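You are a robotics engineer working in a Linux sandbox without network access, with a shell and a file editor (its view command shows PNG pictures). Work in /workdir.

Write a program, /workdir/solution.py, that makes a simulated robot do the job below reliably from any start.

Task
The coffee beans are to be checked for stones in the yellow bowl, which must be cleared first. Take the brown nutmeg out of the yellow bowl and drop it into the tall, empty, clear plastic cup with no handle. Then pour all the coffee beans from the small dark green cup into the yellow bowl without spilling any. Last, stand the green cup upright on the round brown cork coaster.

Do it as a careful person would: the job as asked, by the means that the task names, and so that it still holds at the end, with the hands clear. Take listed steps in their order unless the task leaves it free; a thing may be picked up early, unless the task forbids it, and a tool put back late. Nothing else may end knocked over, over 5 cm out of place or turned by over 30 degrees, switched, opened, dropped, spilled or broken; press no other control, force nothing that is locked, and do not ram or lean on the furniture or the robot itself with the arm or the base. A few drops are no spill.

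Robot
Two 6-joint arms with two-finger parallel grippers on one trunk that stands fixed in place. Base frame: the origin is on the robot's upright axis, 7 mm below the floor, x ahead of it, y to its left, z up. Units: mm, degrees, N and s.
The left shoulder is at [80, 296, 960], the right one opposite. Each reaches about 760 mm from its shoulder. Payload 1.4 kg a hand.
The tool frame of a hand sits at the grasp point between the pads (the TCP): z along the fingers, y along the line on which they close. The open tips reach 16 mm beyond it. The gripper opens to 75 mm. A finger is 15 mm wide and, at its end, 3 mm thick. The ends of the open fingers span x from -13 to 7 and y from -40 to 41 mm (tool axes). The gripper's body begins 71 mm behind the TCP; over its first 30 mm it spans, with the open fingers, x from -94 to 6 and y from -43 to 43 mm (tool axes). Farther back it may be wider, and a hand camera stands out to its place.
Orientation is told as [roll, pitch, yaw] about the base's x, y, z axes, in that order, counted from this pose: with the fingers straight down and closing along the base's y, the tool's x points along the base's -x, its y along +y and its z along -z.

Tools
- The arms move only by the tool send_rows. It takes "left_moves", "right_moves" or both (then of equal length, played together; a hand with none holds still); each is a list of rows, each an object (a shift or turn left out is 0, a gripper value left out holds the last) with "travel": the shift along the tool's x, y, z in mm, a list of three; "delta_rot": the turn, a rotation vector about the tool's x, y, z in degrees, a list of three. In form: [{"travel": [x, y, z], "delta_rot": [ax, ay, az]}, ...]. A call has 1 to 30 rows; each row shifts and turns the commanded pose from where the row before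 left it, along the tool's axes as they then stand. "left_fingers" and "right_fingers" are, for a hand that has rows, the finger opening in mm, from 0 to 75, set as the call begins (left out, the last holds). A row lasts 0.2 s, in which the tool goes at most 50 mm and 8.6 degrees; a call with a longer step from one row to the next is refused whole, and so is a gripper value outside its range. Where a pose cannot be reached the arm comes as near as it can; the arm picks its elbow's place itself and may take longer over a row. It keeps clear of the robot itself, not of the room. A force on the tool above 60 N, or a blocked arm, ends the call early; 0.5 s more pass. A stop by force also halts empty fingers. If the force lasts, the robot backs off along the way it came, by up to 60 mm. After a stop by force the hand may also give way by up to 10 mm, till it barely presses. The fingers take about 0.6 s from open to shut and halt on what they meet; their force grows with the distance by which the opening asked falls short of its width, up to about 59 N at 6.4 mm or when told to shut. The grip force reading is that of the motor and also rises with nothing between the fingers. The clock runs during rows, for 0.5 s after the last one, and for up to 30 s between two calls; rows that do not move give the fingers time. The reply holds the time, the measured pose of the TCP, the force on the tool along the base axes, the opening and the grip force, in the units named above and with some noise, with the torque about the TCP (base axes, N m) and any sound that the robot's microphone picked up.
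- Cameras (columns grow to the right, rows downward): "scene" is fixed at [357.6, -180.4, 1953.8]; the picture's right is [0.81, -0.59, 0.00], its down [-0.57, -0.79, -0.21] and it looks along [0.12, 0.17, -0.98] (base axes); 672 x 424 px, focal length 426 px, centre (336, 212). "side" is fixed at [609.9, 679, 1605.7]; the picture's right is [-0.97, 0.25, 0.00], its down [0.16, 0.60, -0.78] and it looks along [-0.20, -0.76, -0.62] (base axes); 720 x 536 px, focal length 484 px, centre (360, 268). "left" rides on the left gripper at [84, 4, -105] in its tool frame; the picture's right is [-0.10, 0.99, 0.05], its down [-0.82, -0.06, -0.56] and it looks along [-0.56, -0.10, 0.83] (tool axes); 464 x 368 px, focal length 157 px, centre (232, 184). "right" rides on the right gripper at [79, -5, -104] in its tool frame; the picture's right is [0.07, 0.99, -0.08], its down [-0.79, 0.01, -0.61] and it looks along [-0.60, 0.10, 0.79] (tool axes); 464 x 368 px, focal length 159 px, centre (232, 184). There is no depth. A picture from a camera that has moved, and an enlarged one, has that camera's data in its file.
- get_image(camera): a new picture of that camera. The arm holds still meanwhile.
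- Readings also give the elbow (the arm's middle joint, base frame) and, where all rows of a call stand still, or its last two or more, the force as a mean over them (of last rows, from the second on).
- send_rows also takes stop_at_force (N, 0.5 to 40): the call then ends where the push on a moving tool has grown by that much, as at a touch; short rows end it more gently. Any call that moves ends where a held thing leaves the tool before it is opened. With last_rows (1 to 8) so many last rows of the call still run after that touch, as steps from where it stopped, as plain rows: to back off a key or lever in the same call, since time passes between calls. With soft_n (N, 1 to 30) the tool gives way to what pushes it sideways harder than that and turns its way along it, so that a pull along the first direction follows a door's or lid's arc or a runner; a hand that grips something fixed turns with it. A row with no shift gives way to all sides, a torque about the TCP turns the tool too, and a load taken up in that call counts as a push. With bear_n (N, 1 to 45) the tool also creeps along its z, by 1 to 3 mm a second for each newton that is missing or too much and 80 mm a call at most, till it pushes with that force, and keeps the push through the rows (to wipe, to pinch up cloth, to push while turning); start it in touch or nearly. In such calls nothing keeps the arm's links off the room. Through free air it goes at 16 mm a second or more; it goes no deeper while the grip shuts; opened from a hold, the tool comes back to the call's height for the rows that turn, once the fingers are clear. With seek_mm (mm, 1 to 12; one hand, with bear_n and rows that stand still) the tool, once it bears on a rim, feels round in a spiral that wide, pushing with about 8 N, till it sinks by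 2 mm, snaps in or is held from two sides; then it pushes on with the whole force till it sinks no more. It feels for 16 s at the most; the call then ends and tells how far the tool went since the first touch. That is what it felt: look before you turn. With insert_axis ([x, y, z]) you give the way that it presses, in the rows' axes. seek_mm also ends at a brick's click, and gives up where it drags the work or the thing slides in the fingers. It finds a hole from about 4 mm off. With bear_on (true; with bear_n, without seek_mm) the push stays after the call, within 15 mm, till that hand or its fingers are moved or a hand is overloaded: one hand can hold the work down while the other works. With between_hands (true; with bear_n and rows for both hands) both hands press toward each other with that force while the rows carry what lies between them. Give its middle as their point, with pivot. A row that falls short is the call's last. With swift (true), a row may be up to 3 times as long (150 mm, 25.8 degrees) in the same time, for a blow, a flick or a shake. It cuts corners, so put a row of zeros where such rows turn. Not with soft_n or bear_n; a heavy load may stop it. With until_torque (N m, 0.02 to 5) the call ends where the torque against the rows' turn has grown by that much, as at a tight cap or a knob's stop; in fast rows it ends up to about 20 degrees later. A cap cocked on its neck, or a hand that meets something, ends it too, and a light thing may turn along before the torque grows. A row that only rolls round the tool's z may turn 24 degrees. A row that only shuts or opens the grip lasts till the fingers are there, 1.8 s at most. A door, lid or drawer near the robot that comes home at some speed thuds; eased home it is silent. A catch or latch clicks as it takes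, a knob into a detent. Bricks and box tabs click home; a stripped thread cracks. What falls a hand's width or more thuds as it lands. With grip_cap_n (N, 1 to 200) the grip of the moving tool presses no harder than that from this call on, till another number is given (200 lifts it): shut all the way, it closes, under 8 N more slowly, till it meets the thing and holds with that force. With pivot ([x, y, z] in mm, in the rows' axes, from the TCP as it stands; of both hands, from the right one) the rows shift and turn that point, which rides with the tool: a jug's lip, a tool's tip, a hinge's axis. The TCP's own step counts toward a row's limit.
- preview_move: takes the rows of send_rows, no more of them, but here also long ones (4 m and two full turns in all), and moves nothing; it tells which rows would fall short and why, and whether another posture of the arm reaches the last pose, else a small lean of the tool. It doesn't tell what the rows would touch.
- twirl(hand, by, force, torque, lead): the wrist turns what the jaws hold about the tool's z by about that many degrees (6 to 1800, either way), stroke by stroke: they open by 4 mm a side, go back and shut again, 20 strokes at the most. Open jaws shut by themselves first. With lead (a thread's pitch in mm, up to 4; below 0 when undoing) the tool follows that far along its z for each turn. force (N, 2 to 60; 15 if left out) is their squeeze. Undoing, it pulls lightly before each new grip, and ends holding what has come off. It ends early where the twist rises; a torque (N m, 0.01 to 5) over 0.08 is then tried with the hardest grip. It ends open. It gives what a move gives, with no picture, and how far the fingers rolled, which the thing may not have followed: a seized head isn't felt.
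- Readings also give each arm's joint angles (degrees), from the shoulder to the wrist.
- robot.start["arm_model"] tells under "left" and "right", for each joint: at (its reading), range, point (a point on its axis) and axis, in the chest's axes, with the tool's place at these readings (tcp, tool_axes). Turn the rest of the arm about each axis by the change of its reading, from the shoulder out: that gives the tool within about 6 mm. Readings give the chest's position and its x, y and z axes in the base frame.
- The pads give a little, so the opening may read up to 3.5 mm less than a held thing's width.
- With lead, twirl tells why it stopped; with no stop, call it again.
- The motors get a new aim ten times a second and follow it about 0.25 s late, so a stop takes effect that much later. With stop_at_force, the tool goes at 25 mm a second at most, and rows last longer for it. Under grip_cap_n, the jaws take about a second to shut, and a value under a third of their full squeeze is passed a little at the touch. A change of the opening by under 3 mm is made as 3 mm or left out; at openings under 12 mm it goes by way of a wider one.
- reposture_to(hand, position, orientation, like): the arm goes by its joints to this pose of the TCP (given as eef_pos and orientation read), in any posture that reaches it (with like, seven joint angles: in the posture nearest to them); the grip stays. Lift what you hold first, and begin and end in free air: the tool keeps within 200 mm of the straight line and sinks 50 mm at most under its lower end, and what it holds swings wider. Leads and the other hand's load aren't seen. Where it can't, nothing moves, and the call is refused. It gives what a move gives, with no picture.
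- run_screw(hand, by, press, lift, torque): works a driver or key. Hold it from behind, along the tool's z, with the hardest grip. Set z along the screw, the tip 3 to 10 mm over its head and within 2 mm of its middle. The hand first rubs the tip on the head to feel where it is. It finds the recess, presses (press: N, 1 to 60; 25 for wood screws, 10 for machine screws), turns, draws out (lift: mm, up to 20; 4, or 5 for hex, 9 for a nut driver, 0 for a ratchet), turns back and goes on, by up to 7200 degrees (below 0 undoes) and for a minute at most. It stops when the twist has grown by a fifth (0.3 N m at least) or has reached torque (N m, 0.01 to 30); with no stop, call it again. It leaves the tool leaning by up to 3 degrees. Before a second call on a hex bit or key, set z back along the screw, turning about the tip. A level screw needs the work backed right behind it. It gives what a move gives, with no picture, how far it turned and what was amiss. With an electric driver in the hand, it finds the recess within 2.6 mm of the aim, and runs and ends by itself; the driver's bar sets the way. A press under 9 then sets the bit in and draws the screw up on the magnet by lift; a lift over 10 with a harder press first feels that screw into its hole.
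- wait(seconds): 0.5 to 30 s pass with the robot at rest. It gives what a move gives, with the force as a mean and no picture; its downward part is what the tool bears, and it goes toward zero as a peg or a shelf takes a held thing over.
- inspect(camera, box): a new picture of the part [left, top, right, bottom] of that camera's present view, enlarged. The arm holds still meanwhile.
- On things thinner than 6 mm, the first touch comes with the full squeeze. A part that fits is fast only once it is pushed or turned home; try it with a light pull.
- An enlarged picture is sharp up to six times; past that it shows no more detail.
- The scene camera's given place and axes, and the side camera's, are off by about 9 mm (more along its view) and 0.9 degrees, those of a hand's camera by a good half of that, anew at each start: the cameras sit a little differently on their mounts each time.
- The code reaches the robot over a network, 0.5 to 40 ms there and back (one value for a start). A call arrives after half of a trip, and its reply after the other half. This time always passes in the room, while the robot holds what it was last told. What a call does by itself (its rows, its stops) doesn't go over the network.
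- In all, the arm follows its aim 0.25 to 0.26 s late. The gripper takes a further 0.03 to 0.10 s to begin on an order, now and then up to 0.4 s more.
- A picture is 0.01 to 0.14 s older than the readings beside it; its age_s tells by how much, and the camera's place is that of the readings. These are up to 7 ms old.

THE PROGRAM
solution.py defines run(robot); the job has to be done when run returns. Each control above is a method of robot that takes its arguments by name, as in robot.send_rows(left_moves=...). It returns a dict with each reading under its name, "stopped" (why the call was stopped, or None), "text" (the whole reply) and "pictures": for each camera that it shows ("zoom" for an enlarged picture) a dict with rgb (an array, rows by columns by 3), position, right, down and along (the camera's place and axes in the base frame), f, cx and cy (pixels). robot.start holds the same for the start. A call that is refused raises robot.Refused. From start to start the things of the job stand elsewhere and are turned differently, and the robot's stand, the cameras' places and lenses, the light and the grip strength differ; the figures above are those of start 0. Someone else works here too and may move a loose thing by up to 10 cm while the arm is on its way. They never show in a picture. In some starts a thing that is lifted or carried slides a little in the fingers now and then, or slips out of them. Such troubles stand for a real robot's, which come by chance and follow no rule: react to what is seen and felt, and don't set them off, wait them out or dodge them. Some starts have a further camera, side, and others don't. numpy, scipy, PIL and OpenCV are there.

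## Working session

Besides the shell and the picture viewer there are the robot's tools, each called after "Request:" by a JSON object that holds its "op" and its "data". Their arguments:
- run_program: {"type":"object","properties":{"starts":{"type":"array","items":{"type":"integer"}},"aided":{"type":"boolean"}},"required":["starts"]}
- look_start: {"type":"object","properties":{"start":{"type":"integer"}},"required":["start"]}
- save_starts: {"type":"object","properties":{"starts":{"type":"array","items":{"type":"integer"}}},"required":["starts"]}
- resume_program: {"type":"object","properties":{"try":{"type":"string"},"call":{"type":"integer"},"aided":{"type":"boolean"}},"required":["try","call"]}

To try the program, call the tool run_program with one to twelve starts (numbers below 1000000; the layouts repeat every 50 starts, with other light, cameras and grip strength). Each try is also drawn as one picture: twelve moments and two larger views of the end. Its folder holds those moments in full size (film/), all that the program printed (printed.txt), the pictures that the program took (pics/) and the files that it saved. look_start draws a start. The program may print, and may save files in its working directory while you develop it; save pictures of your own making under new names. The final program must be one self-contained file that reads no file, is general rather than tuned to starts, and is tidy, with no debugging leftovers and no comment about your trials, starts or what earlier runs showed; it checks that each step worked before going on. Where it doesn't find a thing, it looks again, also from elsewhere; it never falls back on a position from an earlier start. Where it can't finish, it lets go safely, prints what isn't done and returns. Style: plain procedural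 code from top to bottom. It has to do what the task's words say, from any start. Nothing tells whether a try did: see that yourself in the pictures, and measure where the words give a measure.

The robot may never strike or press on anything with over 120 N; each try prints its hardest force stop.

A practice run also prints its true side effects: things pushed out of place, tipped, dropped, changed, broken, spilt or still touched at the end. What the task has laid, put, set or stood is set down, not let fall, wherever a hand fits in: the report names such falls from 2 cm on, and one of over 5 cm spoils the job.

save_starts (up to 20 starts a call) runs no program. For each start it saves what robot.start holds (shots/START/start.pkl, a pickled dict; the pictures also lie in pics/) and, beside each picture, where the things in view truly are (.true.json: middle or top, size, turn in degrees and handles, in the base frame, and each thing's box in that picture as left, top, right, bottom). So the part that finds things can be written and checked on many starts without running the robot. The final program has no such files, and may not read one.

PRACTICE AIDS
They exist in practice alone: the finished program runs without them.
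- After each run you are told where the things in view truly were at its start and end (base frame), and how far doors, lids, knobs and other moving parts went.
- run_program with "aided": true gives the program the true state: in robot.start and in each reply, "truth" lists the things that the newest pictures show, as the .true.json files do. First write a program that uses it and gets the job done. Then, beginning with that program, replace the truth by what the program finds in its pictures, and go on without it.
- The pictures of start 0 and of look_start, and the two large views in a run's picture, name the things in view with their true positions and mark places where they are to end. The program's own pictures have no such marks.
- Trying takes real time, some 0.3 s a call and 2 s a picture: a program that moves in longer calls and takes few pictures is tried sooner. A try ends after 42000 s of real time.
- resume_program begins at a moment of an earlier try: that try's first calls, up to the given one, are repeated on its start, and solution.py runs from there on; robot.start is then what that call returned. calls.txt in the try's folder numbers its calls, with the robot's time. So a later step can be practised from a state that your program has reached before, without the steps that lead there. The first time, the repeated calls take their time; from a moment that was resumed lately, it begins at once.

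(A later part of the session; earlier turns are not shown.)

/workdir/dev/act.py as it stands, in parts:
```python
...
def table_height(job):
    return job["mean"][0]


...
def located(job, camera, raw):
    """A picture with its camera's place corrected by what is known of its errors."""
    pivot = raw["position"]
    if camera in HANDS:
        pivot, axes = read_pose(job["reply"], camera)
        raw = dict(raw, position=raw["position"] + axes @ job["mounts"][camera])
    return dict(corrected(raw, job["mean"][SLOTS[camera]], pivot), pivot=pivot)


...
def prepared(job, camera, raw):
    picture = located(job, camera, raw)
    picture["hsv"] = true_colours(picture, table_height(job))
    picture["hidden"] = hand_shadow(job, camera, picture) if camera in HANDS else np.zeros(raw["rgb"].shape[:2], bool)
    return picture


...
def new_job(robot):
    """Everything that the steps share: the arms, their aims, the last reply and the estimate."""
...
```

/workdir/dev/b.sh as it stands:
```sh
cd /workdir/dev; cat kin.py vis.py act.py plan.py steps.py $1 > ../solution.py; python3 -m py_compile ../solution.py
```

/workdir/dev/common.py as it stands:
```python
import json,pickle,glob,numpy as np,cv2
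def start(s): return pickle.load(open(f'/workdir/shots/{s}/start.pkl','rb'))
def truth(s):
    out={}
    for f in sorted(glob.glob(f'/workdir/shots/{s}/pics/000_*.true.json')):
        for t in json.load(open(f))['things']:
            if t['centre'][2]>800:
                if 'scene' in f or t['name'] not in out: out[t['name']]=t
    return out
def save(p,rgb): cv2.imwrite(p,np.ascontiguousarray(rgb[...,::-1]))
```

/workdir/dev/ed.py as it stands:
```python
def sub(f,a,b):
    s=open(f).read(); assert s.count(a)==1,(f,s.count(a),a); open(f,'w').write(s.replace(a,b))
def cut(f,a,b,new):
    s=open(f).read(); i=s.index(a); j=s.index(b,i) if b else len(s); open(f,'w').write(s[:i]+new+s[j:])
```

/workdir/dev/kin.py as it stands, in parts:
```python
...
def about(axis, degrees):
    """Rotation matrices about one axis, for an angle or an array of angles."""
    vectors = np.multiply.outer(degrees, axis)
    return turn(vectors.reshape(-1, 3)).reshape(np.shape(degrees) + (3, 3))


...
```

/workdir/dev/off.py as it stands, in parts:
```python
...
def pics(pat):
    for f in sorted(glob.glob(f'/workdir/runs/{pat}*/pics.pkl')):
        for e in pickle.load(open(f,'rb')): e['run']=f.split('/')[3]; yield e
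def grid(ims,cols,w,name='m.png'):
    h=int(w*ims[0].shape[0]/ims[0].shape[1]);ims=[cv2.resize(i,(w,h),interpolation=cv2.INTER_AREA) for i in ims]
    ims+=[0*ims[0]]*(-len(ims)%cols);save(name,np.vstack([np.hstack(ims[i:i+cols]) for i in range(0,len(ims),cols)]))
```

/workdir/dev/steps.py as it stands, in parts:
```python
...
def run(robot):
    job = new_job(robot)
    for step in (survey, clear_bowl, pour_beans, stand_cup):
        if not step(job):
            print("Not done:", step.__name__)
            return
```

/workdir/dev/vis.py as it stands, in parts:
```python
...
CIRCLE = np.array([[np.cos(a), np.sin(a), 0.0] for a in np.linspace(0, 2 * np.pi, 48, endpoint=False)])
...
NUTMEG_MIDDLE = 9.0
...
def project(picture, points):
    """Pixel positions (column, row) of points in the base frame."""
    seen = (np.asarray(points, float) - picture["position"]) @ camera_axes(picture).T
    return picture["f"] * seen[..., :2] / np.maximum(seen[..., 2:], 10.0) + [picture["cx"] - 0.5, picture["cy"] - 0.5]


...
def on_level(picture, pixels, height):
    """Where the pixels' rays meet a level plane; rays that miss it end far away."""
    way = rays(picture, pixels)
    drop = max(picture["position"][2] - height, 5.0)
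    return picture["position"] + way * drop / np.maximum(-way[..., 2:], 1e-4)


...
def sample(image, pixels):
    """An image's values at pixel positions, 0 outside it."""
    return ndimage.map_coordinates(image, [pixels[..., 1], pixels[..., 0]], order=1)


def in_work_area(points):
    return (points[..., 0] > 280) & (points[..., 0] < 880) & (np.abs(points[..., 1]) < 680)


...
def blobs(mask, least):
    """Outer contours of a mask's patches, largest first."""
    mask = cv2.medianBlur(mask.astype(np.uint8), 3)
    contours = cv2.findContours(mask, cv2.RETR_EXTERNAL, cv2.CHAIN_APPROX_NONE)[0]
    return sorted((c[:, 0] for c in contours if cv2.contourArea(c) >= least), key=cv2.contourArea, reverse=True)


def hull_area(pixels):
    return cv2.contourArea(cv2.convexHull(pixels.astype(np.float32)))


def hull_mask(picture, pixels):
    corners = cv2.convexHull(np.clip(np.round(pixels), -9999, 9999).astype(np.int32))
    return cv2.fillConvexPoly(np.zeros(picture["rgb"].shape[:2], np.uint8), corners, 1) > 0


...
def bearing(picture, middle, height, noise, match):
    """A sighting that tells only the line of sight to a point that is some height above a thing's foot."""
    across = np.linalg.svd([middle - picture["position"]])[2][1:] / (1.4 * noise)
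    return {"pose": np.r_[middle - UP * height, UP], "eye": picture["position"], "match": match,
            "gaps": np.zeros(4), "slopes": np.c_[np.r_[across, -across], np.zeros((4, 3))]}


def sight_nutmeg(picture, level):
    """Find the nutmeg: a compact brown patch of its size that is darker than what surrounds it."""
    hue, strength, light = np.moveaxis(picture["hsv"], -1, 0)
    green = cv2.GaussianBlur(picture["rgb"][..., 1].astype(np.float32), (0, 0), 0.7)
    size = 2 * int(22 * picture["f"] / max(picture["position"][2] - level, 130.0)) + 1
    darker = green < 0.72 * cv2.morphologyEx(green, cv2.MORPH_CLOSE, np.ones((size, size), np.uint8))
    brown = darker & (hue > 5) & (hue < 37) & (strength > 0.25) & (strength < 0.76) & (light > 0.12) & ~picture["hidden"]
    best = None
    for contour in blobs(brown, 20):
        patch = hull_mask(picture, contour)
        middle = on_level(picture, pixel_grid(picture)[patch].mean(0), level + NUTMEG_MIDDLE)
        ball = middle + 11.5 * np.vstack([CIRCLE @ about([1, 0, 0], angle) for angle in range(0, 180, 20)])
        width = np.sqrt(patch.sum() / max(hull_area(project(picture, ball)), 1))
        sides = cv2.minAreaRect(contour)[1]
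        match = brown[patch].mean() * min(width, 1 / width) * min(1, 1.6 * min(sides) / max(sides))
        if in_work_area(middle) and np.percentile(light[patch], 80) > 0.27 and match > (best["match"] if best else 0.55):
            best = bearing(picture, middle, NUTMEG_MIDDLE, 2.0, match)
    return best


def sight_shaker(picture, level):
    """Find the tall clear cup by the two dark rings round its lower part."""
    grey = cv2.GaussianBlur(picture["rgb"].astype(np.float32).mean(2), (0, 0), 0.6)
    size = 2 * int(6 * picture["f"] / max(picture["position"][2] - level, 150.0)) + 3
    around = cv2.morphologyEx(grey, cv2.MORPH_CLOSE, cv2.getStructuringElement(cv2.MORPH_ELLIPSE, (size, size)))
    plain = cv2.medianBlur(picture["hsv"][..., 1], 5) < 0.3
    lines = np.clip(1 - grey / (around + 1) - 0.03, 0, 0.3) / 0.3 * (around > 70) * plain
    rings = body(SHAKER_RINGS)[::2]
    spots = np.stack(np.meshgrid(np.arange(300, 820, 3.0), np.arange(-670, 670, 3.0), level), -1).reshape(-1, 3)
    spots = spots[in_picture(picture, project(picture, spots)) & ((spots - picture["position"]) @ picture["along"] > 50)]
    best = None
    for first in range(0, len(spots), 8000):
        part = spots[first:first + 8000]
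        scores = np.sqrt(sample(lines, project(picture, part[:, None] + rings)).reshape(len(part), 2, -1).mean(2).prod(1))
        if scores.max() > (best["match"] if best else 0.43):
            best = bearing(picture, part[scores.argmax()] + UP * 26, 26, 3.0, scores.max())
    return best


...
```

```bash
cd /workdir/runs/007_start13; head -75 log.txt | cut -c1-230
```

```text
#1 l t3.0 n12 [ 272  300 1100] e [2.3 0.1 0.2] q [  0 -21  95  79  90   0] F [2 2 3] w 75.0 0.1    cup[551 158 905]/0
#2 r t5.9 n12 [ 274 -301 1102] e [ 3.4 -1.3  1.6] q [  0 -21  94  80  90   0] F [2 0 2] w 75.0 0.1    cup[551 158 905]/0
#3 LOOK scene bowl(0.99)[11.2  0.8]x1.005 cup(0.85)[13.3  0.2]x0.998 coaster(0.97)[13.5  0.9]x1.026 z 883.3 err [ 0.7  0.7  0.  -0.1 -0.  -6.3] [21]
#4 LOOK scene shaker(0.75)[9.  6.3]x1.000 bowl(0.99)[6.7 5.5]x1.005 cup(0.83)[9.1 5.1]x0.997 coaster(0.97)[9.3 5.9]x1.028 z 882.9 err [ 0.9  1.   0.  -0.2 -0.  -5.5] [15]
  == find (shaker) -> True 0.5s
#5 l t8.1 n2 [ 271  300 1100] e [ 0.9  0.1 -0.3] q [  0 -22  95  80  90   0] F [ 0  1 -1] w 0.0 39.7 {'left_fingers': 0, 'grip_cap_n': 200}   cup[551 158 905]/0
#7 l t9.5 n2 [ 270  300 1100] e [ 0.3  0.  -0.6] q [  0 -22  95  80  90   0] F [1 1 2] w 75.0 0.1 {'left_fingers': 75, 'grip_cap_n': 200}   cup[551 158 905]/0
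  == calibrate_mount (left) -> False 0.1s
#9 l t11.3 n5 [ 269  300 1100] e [-1.  -0.2 -0.5] q [  4 -28 101  73  98  11] F [2 0 4] w 75.0 0.0    cup[551 158 905]/0
  == travel (left,[ 270.1  300.1 1100.1],arr) -> True 0.1s
#10 l t12.7 n2 [ 270  300 1100] e [-0.1 -0.3 -0.6] q [  4 -28 101  73  98  11] F [0 1 0] w 0.0 42.5 {'left_fingers': 0, 'grip_cap_n': 200}   cup[551 158 905]/0
#12 l t14.2 n2 [ 270  300 1100] e [-0.1 -0.2 -0.6] q [  4 -28 101  73  98  11] F [-1  0  0] w 74.9 0.1 {'left_fingers': 75, 'grip_cap_n': 200}   cup[551 158 905]/0
  == calibrate_mount (left) -> True 0.1s
#14 LOOK left bowl(0.95)[7.6 0. ]x1.005 cup(0.92)[10.2  1.5]x0.994 coaster(0.96)[10.3  3.1]x1.028 z 877.6 err [ 0.3  3.8  0.1 -0.4  5.5  7.4] [27, 24, 27, 26, 22]
#15 r t16.0 n2 [ 273 -301 1101] e [ 2.7 -1.1  0.5] q [  0 -21  94  80  90   0] F [1 0 2] w 0.0 42.0 {'right_fingers': 0, 'grip_cap_n': 200}   cup[551 158 905]/0
#17 r t17.4 n2 [ 271 -301 1100] e [ 1.3 -1.  -0.2] q [  0 -22  95  80  90   0] F [ 1 -2  3] w 75.0 0.1 {'right_fingers': 75, 'grip_cap_n': 200}   cup[551 158 905]/0
  == calibrate_mount (right) -> True 0.1s
#19 LOOK right bowl(0.81)[10.4  7.1]x1.006 cup(0.92)[13.1  7.6]x0.989 z 876.0 err [ 0.1 -0.9 -1.6 -2.6 -7.8  3.8] [24]
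#20 LOOK scene shaker(0.77)[9.9 8.6]x1.000 bowl(0.99)[8.7 8.3]x1.006 cup(0.82)[11.2  8.7]x0.989 coaster(0.97)[11.4 10.1]x1.030 z 876.3 err [ 1.2  1.   0.1  1.8 -1.3 -9.1] [15]
  == survey () -> True 2.5s
#21 LOOK scene bowl(0.98)[6.8 7.8]x1.005 z 875.9 err [ 1.1  1.3  0.1  3.6 -0.9 -7.4] [5]
#22 LOOK scene shaker(0.62)[7.2 7.7]x1.000 z 875.9 err [ 1.1  1.3  0.1  3.6 -0.9 -7.4] [0]
#23 LOOK scene bowl(0.99)[6.1 7.8]x1.005 coaster(0.98)[8.3 9.5]x1.025 z 875.9 err [ 1.1  1.4  0.1  4.  -0.9 -6.9] [9]
#24 LOOK scene bowl(0.65)[5.4 8.4]x1.006 z 875.9 err [ 1.1  1.4  0.1  4.4 -1.  -6.8] [4]
#25 LOOK scene nutmeg(0.63)[5.7 5.5]x1.000 bowl(0.98)[4.6 8.1]x1.005 coaster(0.98)[6.9 9.8]x1.022 z 875.8 err [ 1.2  1.5  0.   4.8 -1.2 -6.4] [8]
  == find (nutmeg) -> True 0.6s
#26 r t20.8 n2 [ 271 -301 1100] e [ 1.3 -1.  -0.2] q [  0 -21  95  80  90   0] F [1 0 1] w 50.0 0.0 {'right_fingers': 50, 'grip_cap_n': 200}   cup[551 158 905]/0
#27 r t26.1 n23 [ 561   -2 1006] e [ 0.2 -2.4  1.9] q [30 48 38 53 89 -1] F [1 1 2] w 50.0 0.2    cup[551 158 905]/0
  == travel (right,[ 555.6   -7.  1006.7],arr) -> True 0.2s
#28 LOOK scene  z 875.8 err [ 1.2  1.5  0.   4.8 -1.2 -6.4] []
#29 LOOK right nutmeg(0.72)[-65.5 148.2]x1.000 bowl(0.80)[4.3 6.1]x1.007 cup(0.83)[6.  7.4]x0.985 z 875.0 err [-1.2 -0.3 -1.5  1.   2.9  5.2] [1403, 24, 943, 1295, 23]
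#30 r t29.2 n9 [ 490  130 1004] e [ 0.4 -1.5  3.8] q [ 49  52  34  48 109  20] F [-3 -4 -1] w 50.0 0.0    cup[551 158 905]/0
  == travel (right,[ 490.8  134.9 1005.4],arr) -> True 0.2s
#31 LOOK scene bowl(0.98)[4.3 6.7]x1.006 coaster(0.98)[6.8 8.5]x1.021 z 875.0 err [ 1.2  1.5 -0.   4.2 -2.  -6.4] [6]
#32 LOOK right nutmeg(0.58)[-68.7 150.5]x1.000 bowl(0.64)[3.9 6.6]x1.002 cup(0.99)[6.2 7.1]x0.988 coaster(1.03)[6.  7.2]x1.020 z 875.6 err [-0.6 -1.1 -1.7 -1.9  4.   3.4] [33, 29, 32, 32, 33, 28]
  == approach (right,nutmeg,<function take_nutmeg.<locals>.<lambda> ) -> {cost:34.69,goal:([501.7 151.4 896. ],arr),start:([ 484.2  133.6 1006. ],arr)} 1.5s
#33 r t31.2 n4 [505 148 924] e [ 1.4 -0.3  9.1] q [ 49  57  43  35 109  20] F [-2 -2  1] w 50.0 0.0    cup[551 158 905]/0
#34 r t31.9 n1 [502 147 909] e [ 0.1 -1.2  0. ] q [ 49  57  46  33 109  20] F [4 5 1] w 50.0 0.0    cup[551 158 905]/0
#35 r t32.6 n1 [504 147 920] e [ 0.3 -1.2  2.9] q [ 49  57  44  35 109  20] F [-10 -12  -3] w 50.0 0.1    cup[551 158 905]/0
#36 r t33.4 n1 [504 148 922] e [ 0.6 -0.7  7.3] q [ 49  57  44  35 109  20] F [-3 -6  0] w 50.0 0.1    cup[551 158 905]/0
#37 r t34.5 n3 [504 148 892] e [ 0.4 -0.   4.3] q [ 49  57  50  28 109  20] F [ 0 -1  3] w 50.0 0.0    cup[551 158 905]/0
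#38 r t38.1 n5 [504 148 892] e [0.5 0.3 4.4] q [ 49  57  50  28 109  20] F [3 3 2] w 0.0 28.0 {'right_fingers': 0, 'grip_cap_n': 30}   cup[551 158 905]/0
#39 r t39.4 n4 [504 148 919] e [0.9 0.4 1.1] q [ 49  57  44  34 109  20] F [-4 -6 -2] w 0.0 28.6    cup[551 158 905]/0
#40 r t41.0 n5 [487 129 991] e [  1.3  -1.  -11.5] q [ 49  53  34  50 109  20] F [ 1 -2 -2] w 0.0 28.7    cup[551 158 905]/0
  == take_nutmeg (right) -> False 1.5s
#41 r t47.1 n27 [ 272 -299 1101] e [2.2 0.5 0.6] q [  0 -21  94  80  90   0] F [1 1 3] w 0.0 28.1    cup[551 158 905]/0
  == travel (right,[ 268.2 -295.9 1103.5],arr) -> True 0.2s
#42 LOOK scene bowl(0.98)[2.7 6.2]x1.003 z 875.5 err [ 1.1  1.6 -0.1  5.1 -1.5 -7.3] [3]
#43 LOOK scene shaker(0.58)[2.2 6.7]x1.000 z 875.5 err [ 1.1  1.6 -0.1  5.1 -1.5 -7.3] [0]
#44 LOOK scene bowl(0.99)[2.4 6.3]x1.003 coaster(0.98)[5.1 7.4]x1.019 z 875.6 err [ 1.1  1.6 -0.1  5.1 -1.4 -7.4] [7]
#45 LOOK scene bowl(0.66)[2.1 6.5]x1.004 z 875.5 err [ 1.1  1.6 -0.1  5.4 -1.4 -7.2] [3]
#46 LOOK scene bowl(0.99)[2.  6.4]x1.003 coaster(0.98)[4.8 7.3]x1.018 z 875.5 err [ 1.1  1.6 -0.1  5.4 -1.6 -7.2] [8]
#47 LOOK side nutmeg(0.89)[2.5 9.2]x1.000 bowl(0.76)[0.7 6.5]x1.003 z 875.9 err [ 0.3  0.3 -0.2  1.8 -0.2 -1.4] [7]
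  == find (nutmeg) -> True 1.0s
#48 r t50.0 n2 [ 270 -300 1100] e [0.4 0.3 0.3] q [  0 -22  95  80  90   0] F [-1  1  0] w 50.4 0.1 {'right_fingers': 50, 'grip_cap_n': 200}   cup[551 158 905]/0
#49 r t55.5 n24 [ 577    5 1008] e [-0.7 -0.7  5. ] q [30 49 38 48 87 -1] F [-8 -5 -3] w 50.4 0.1    cup[551 158 905]/0
  == travel (right,[ 573.5    9.2 1006.5],arr) -> True 0.2s
#50 LOOK scene  z 875.9 err [ 1.1  1.6 -0.1  4.5 -1.5 -7.1] []
#51 LOOK right nutmeg(0.71)[-72.2  27.2]x1.000 bowl(0.74)[1.  6.1]x1.004 cup(0.77)[3.3 7.3]x0.986 z 875.9 err [-1.3 -0.4 -2.1 -2.5  4.1  5.2] [494, 23, 332, 481, 23]
#52 r t58.4 n8 [490   8 997] e [ 1.6 -2.9 -5.5] q [ 32  47  37  68  73 -26] F [-8 -4 -5] w 50.4 0.0    cup[551 158 905]/0
  == travel (right,[ 485.7   14.6 1007.7],arr) -> True 0.2s
#53 LOOK scene coaster(0.70)[3.9 6.9]x1.015 z 875.9 err [ 1.1  1.6 -0.1  4.2 -1.3 -7.6] [3]
#54 LOOK right nutmeg(0.75)[-70.1 147.9]x1.000 bowl(0.84)[0.5 5.7]x1.004 cup(0.83)[4.3 7.9]x0.983 z 875.9 err [-1.1 -0.4 -1.8 -0.2 -0.1  5.1] [581, 25, 535, 517, 23]
#55 r t62.2 n12 [ 490  136 1008] e [-0.6 -2.2  6.6] q [ 48  53  32  49 104  15] F [-3 -5 -1] w 50.4 0.1    cup[551 158 905]/0
  == travel (right,[ 490.   137.7 1006.3],arr) -> True 0.2s
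#56 LOOK scene nutmeg(0.65)[3.  6.8]x1.000 bowl(0.98)[1.1 5.7]x1.003 coaster(0.92)[4.1 6.7]x1.015 z 876.0 err [ 1.1  1.6 -0.2  4.  -1.1 -7.4] [1298, 12, 1214, 1297, 12]
#57 LOOK right cup(0.94)[5.5 6.4]x0.983 coaster(1.02)[3.6 6. ]x1.013 z 876.4 err [-0.8 -1.  -2.2 -3.1  4.6  4. ] [20]
#58 r t65.6 n10 [577   5 996] e [ 0.1  3.5 -7. ] q [30 48 41 45 87 -1] F [5 4 2] w 50.4 0.0    cup[551 158 905]/0
  == travel (right,[ 573.6    6.4 1007. ],arr) -> True 0.2s
#59 LOOK scene  z 876.4 err [ 1.1  1.6 -0.2  4.1 -1.1 -8. ] []
#60 LOOK right nutmeg(0.63)[-67.1 145. ]x1.000 bowl(0.71)[0.8 5.2]x1.002 cup(0.77)[5.8 7.5]x0.982 z 876.4 err [-1.4 -0.5 -2.4 -3.9  5.7  4.4] [1284, 21, 917, 1222, 21]
  == approach (right,nutmeg,<function take_nutmeg.<locals>.<lambda> ) -> None 2.9s
  == take_nutmeg (right) -> False 2.9s
#61 r t71.7 n24 [ 273 -299 1100] e [ 3.2  1.  -0.1] q [  0 -21  95  79  90   0] F [1 1 2] w 50.4 0.1    cup[551 158 905]/0
  == travel (right,[ 266.2 -294.2 1104.5],arr) -> True 0.2s
```

```bash
cd /workdir/dev; cat > show.py <<'E'
exec(open('off.py').read())
ns=list(map(int,sys.argv[4:]));ims=[]
for e in pics(sys.argv[1]):
    if e['n'] in ns:
        im=e['pic']['rgb'].copy();cv2.putText(im,f"{e['n']} {e['cam']}",(3,18),0,.6,(255,0,0),2);ims.append(im)
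grid(ims,int(sys.argv[2]),int(sys.argv[3]))
E
python3 show.py 007 3 520 21 25 29 32 51 47
```

```text
(no output)
```

View /workdir/dev/m.png

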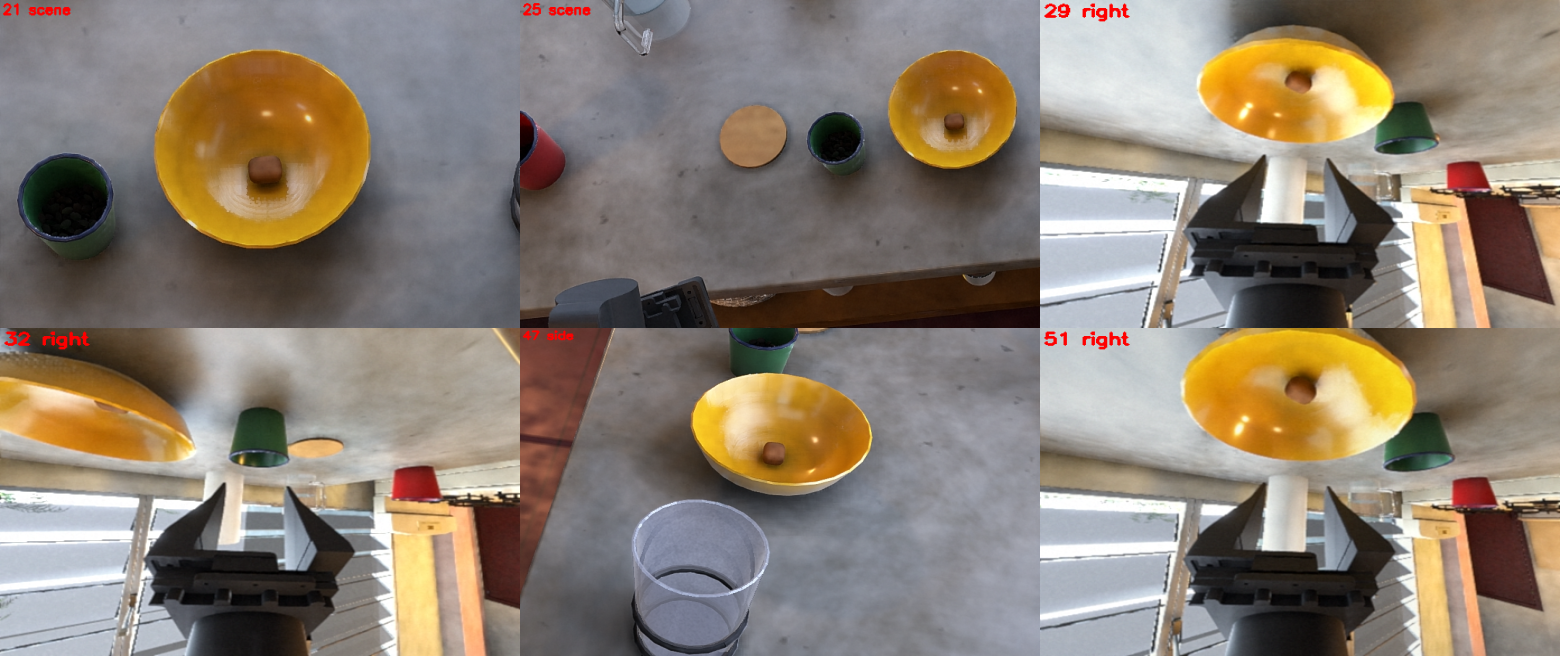

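```bash
cd /workdir/dev; cat > t7.py <<'E'
exec(open('off.py').read())
ims=[]
for e in pics('007'):
    if e['n'] in(21,25,29,47,51):
        job=e['job'];p=prepared(job,e['cam'],e['pic']);c=np.array(e['truth']['nutmeg']['centre'])+[4,6,0]
        u=project(p,c).astype(int);r=int(45*p['f']/((c-p['position'])@p['along']))
        f=lambda a:cv2.resize(a[max(u[1]-r,0):u[1]+r,u[0]-r:u[0]+r],(240,240),interpolation=0)
        cm=lambda a:cv2.applyColorMap(np.clip(a*255,0,255).astype(np.uint8),cv2.COLORMAP_TURBO)[...,::-1]
        h=f(p['hsv']);ims.append(np.vstack([f(p['rgb']),cm((h[...,0]-10)/40),cm(h[...,1]),cm(h[...,2])]))
bar=np.repeat(cm(np.linspace(1,0,960)[:,None]),30,1).copy();bar[::96]=0
save('m.png',np.hstack(ims+[bar]))
for cam in('scene','side'):
  R=[]
  for s in range(60):
    d=start(s);job=new_job(types.SimpleNamespace(start=d));p=prepared(job,cam,d['pictures'][cam])
    t=[t for t in json.load(open(f'/workdir/shots/{s}/pics/000_{cam}.true.json'))['things'] if t['name']=='nutmeg']
    if not t: continue
    b=np.array(t[0]['box']);u=((b[:2]+b[2:])/2).astype(int);R.append(np.median(p['hsv'][u[1]-1:u[1]+2,u[0]-1:u[0]+2].reshape(-1,3),0)*[1,100,100])
  print(cam,len(R));print(np.percentile(R,[0,5,25,50,75,95,100],axis=0).T)
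E
python3 t7.py
```

```text
scene 60
[[21.  22.6 24.5 26.5 28.  30.9 31.6]
 [47.7 48.3 52.8 54.1 57.5 61.2 64.7]
 [39.  41.9 45.8 50.2 55.6 62.  65.3]]
side 60
[[21.3 22.8 24.5 26.  27.8 29.9 31.3]
 [44.2 46.3 49.3 52.7 57.1 62.3 64.1]
 [31.3 40.3 48.1 52.5 58.7 65.6 71.6]]
```

View /workdir/dev/m.png

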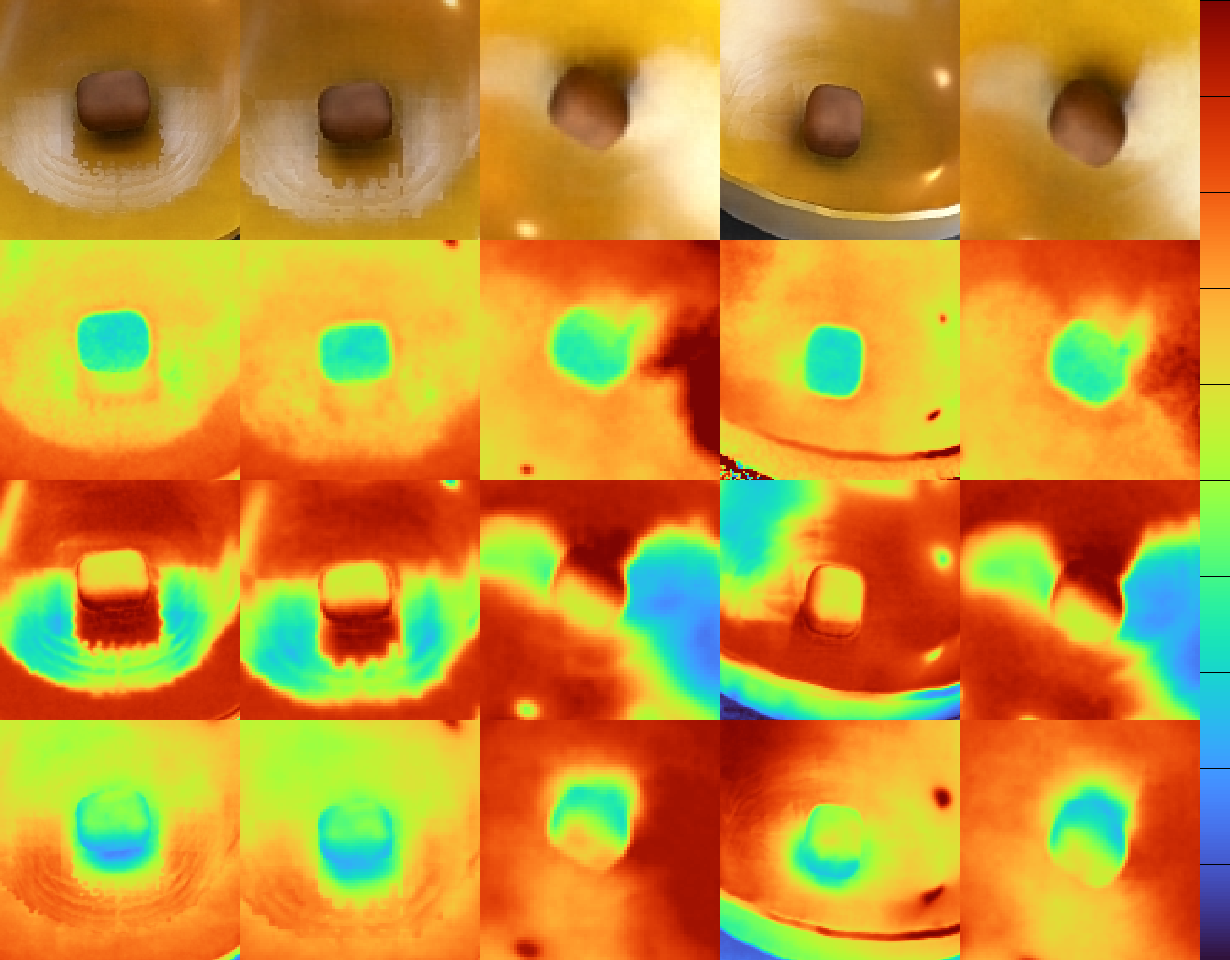

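```bash
cd /workdir/dev; python3 - <<'E'
from ed import *
cut('vis.py','def sight_nutmeg','def sight_shaker','''def sight_nutmeg(picture, level):
    """Find the nutmeg: a compact, sharply bounded patch of its size that is redder than the bowl and the counter."""
    hue, strength, light = np.moveaxis(picture["hsv"], -1, 0)
    ball = 12.5 * (CIRCLE @ about([1, 0, 0], np.arange(0, 180, 30))).reshape(-1, 3)
    best = None
    for yellowest, palest in [(h, s) for h in range(24, 40, 2) for s in (0.22, 0.38)]:
        brown = (hue > 3) & (hue < yellowest) & (strength > palest) & (light > 0.1) & ~picture["hidden"]
        brownish = ((hue > 3) & (hue < yellowest + 3) & (strength > 0.7 * palest)).astype(np.float32)
        for contour in blobs(brown, 30)[:25]:
            middle = on_level(picture, (contour.min(0) + contour.max(0)) / 2, level + NUTMEG_MIDDLE)
            size = hull_area(contour) / max(hull_area(project(picture, middle + ball)), 1)
            if not in_work_area(middle) or not 0.55 < size < 1.7:
                continue
            patch = hull_mask(picture, contour)
            border = sample(brownish, contour.mean(0) + 1.4 * (contour - contour.mean(0))).mean()
            sides = cv2.minAreaRect(contour)[1]
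            match = brown[patch].mean() * min(size, 1 / size) ** 0.5 * min(1, 1.5 * min(sides) / max(sides)) * (1 - 0.6 * border)
            if np.percentile((light * strength)[patch], 75) > 0.1 and np.median(hue[patch]) > 12 and match > (best["match"] if best else 0.6):
                best = bearing(picture, middle, NUTMEG_MIDDLE, 2.0, match)
                best["turn"] = cv2.minAreaRect(on_level(picture, contour, middle[2])[:, :2].astype(np.float32))[2]
    return best


''')
sub('steps.py','print("Not done:", step.__name__)','print("Not done")')
E
cat > t7.py <<'E'
exec(open('off.py').read())
for e in pics(sys.argv[1]):
    if e['n']<20: continue
    job=e['job'];p=prepared(job,e['cam'],e['pic']);c=np.array(e['truth']['nutmeg']['centre']);t=time.time()
    f=sight_nutmeg(p,table_height(job)+4);print(e['n'],e['cam'],f and (round(f['match'],2),(f['pose'][:2]-c[:2]).round(),round(f['turn'])),end='; ')
print(time.time()-t)
for cam in('scene','side'):
  R=[]
  for s in range(60):
    d=start(s);job=new_job(types.SimpleNamespace(start=d));p=prepared(job,cam,d['pictures'][cam]);c=np.array(truth(s)['nutmeg']['centre'])
    f=sight_nutmeg(p,c[2]-9);R.append(f and (round(float(f['match']),2) if np.linalg.norm(f['pose'][:2]-c[:2])<50 else 'BAD'))
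  print(R)
E
python3 t7.py 007 | sed 's/np.float64//g;s/array//g'; sh b.sh harness.py
```

```text
20 scene ((0.9), ([13.,  8.]), 82); 21 scene ((0.95), ([10.,  8.]), 84); 22 scene None; 23 scene ((0.94), ([7., 8.]), 84); 24 scene ((0.95), ([7., 8.]), 83); 25 scene ((0.96), ([6., 8.]), 84); 28 scene None; 29 right ((0.86), ([-4., -4.]), 19); 31 scene ((0.98), ([4., 7.]), 82); 32 right None; 42 scene ((0.96), ([4., 6.]), 89); 43 scene None; 44 scene ((0.94), ([2., 7.]), 83); 45 scene ((0.95), ([3., 7.]), 82); 46 scene ((0.96), ([2., 6.]), 83); 47 side ((0.92), ([0., 1.]), 87); 50 scene ((0.87), ([3., 6.]), 86); 51 right ((0.89), ([-1.,  6.]), 11); 53 scene None; 54 right ((0.9), ([-3.,  8.]), 27); 56 scene ((0.97), ([1., 6.]), 83); 57 right None; 59 scene ((0.83), ([-0.,  6.]), 88); 60 right ((0.94), ([2., 4.]), 2); 62 scene ((0.96), ([1., 6.]), 87); 63 scene None; 64 scene ((0.95), ([1., 6.]), 83); 67 scene ((0.84), ([2., 6.]), 25); 68 right ((0.85), ([-2.,  5.]), 86); 70 scene ((0.98), ([-0.,  5.]), 83); 71 right None; 72 scene ((0.98), ([-0.,  5.]), 83); 73 scene ((0.95), ([-1.,  6.]), 83); 75 scene ((0.82), ([-0.,  6.]), 31); 76 right ((0.91), ([1., 6.]), 2); 78 scene ((0.95), ([-0.,  6.]), 87); 79 right None; 81 scene ((0.97), ([-0.,  5.]), 83); 84 scene None; 85 right ((0.91), ([-5.,  6.]), 24); 87 scene ((0.98), ([-1.,  5.]), 83); 88 right None; 90 scene ((0.94), ([-1.,  5.]), 88); 91 right ((0.87), ([-5.,  2.]), 7); 93 scene None; 94 right ((0.9), ([-1.,  7.]), 7); 96 scene ((0.96), ([-1.,  5.]), 87); 99 scene None; 100 right ((0.89), ([-4.,  6.]), 30); 102 scene ((0.97), ([-2.,  5.]), 83); 103 right None; 105 scene ((0.97), ([-2.,  4.]), 87); 0.0572206974029541
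[0.61, 0.7, 0.77, 'BAD', 0.72, None, 0.61, 0.78, 0.68, 0.81, 0.83, 0.74, 0.81, 0.9, 0.65, 0.86, 0.69, 0.6, 0.74, 0.81, 0.79, 0.71, 0.76, 0.64, 'BAD', 0.77, 0.87, None, 0.81, 0.75, 0.64, 0.61, 0.63, 0.86, 0.87, None, None, None, 0.81, 0.78, 0.84, 0.78, 0.79, 0.77, 'BAD', 0.61, 0.61, 0.67, 0.87, 0.69, 0.68, 0.66, 0.87, 0.65, 0.93, 0.7, 0.79, 0.64, 0.82, 0.81]
[0.63, 0.83, 0.84, 0.92, 0.85, 0.79, 0.85, 0.64, 0.91, 0.82, 0.77, 0.89, 0.83, 0.9, 0.83, 0.86, 'BAD', 0.84, 0.86, 0.93, 0.81, 0.67, 0.7, 0.82, 0.83, 0.87, 0.95, 0.75, 0.88, 0.89, 0.91, 0.73, None, 0.73, 0.71, 0.83, 0.88, 0.74, 0.77, 0.93, 0.63, 0.95, 0.81, 0.85, 0.76, 0.8, 0.82, 0.84, 0.87, 0.8, 0.72, 0.8, 0.7, 0.86, None, None, 0.92, 0.87, 0.93, 0.86]
```

Request:
{"op": "run_program", "data": {"starts": [13,2], "aided": true}}

```text
start 13: the program ran to its end; ended at 144 s after 155 calls; force stops 0; side effects: none; picture: runs/008_start13/film.png
truly, at the start (base frame, mm): nutmeg middle [576.0, 3.0, 884.0], turned -92.0 degrees; shaker cup middle [514.0, -233.0, 947.0], turned -49.0 degrees; coffee bean cup middle [551.0, 158.0, 905.0], turned 87.0 degrees; yellow bowl middle [576.0, 3.0, 903.0], turned -92.0 degrees; coaster middle [595.0, 279.0, 875.0], turned 118.0 degrees; tall glass middle [451.0, 227.0, 639.0], turned -58.0 degrees; glass middle [460.0, -273.0, 620.0], turned 109.0 degrees; ramekin middle [433.0, -394.0, 595.0], turned -83.0 degrees; glass middle [431.0, -172.0, 620.0], turned 93.0 degrees; plate middle [538.0, 378.0, 659.0], turned -51.0 degrees; plate middle [538.0, 378.0, 654.0], turned 38.0 degrees; plate middle [537.0, 378.0, 648.0], turned -126.0 degrees; plate middle [538.0, 379.0, 642.0], turned -27.0 degrees; plate middle [537.0, 378.0, 636.0],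 turned 126.0 degrees; plate middle [538.0, 379.0, 630.0], turned -102.0 degrees; plate middle [538.0, 378.0, 625.0], turned 7.0 degrees
truly, at the end (base frame, mm): nutmeg middle [527.0, -231.0, 886.0], turned -48.0 degrees; shaker cup middle [514.0, -233.0, 947.0], turned -49.0 degrees; coffee bean cup middle [551.0, 158.0, 905.0], turned 87.0 degrees; yellow bowl middle [578.0, 4.0, 903.0], turned -93.0 degrees; coaster middle [595.0, 279.0, 875.0], turned 118.0 degrees; microwave door middle [271.0, -640.0, 1098.0], turned to 0.0 degrees (shut 0.0, open 100.0)
truly, parts that move: milk frother switch slides from 0 (shut) to 16 (open) mm: 0 at the start, 0 to 0 on the way, 0 at the end; microwave door turns from 0 (shut) to 100 (open) degrees: 0 at the start, 0 to 0 on the way, 0 at the end; coffee maker switch slides from 0 (shut) to 16 (open) mm: 0 at the start, 0 to 0 on the way, 0 at the end
Not done

start 2: the program ran to its end; ended at 142 s after 115 calls; force stops 0; side effects: none; picture: runs/008_start2/film.png
truly, at the start (base frame, mm): nutmeg middle [546.0, 68.0, 894.0], turned -84.0 degrees; shaker cup middle [498.0, -174.0, 956.0], turned -94.0 degrees; coffee bean cup middle [482.0, 237.0, 913.0], turned -34.0 degrees; yellow bowl middle [546.0, 68.0, 911.0], turned -84.0 degrees; coaster middle [493.0, 425.0, 883.0], turned -65.0 degrees; tall glass middle [396.0, 243.0, 648.0], turned -54.0 degrees; tall glass middle [447.0, 121.0, 648.0], turned 37.0 degrees; plate middle [460.0, 414.0, 668.0], turned -43.0 degrees; plate middle [460.0, 414.0, 662.0], turned 46.0 degrees; glass middle [471.0, -242.0, 628.0], turned 117.0 degrees; plate middle [460.0, 413.0, 656.0], turned -118.0 degrees; ramekin middle [460.0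, -365.0, 603.0], turned -76.0 degrees; plate middle [460.0, 414.0, 650.0], turned -19.0 degrees; plate middle [460.0, 414.0, 644.0], turned 133.0 degrees; tall glass middle [524.0, 230.0, 648.0], turned -170.0 degrees; plate middle [460.0, 414.0, 639.0], turned -95.0 degrees
truly, at the end (base frame, mm): nutmeg middle [505.0, -191.0, 894.0], turned -24.0 degrees; shaker cup middle [498.0, -174.0, 956.0], turned -94.0 degrees; coffee bean cup middle [492.0, 426.0, 919.0], turned 108.0 degrees; yellow bowl middle [545.0, 68.0, 911.0], turned -84.0 degrees; coaster middle [493.0, 426.0, 883.0], turned -66.0 degrees; microwave door middle [333.0, -631.0, 1106.0], turned to 0.0 degrees (shut 0.0, open 100.0); microwave start button middle [61.0, -643.0, 1015.0], slid to -0.0 (shut 0.0, open 2.0); coffee tin middle [488.0, 635.0, 926.0], turned -67.0 degrees
truly, parts that move: microwave door turns from 0 (shut) to 100 (open) degrees: 0 at the start, 0 to 0 on the way, 0 at the end; microwave start button slides from 0 (shut) to 2 (open) mm: -0 at the start, -0 to -0 on the way, -0 at the end; milk frother switch slides from 0 (shut) to 16 (open) mm: 0 at the start, 0 to 0 on the way, 0 at the end; coffee maker switch slides from 0 (shut) to 16 (open) mm: 0 at the start, 0 to 0 on the way, 0 at the end
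```

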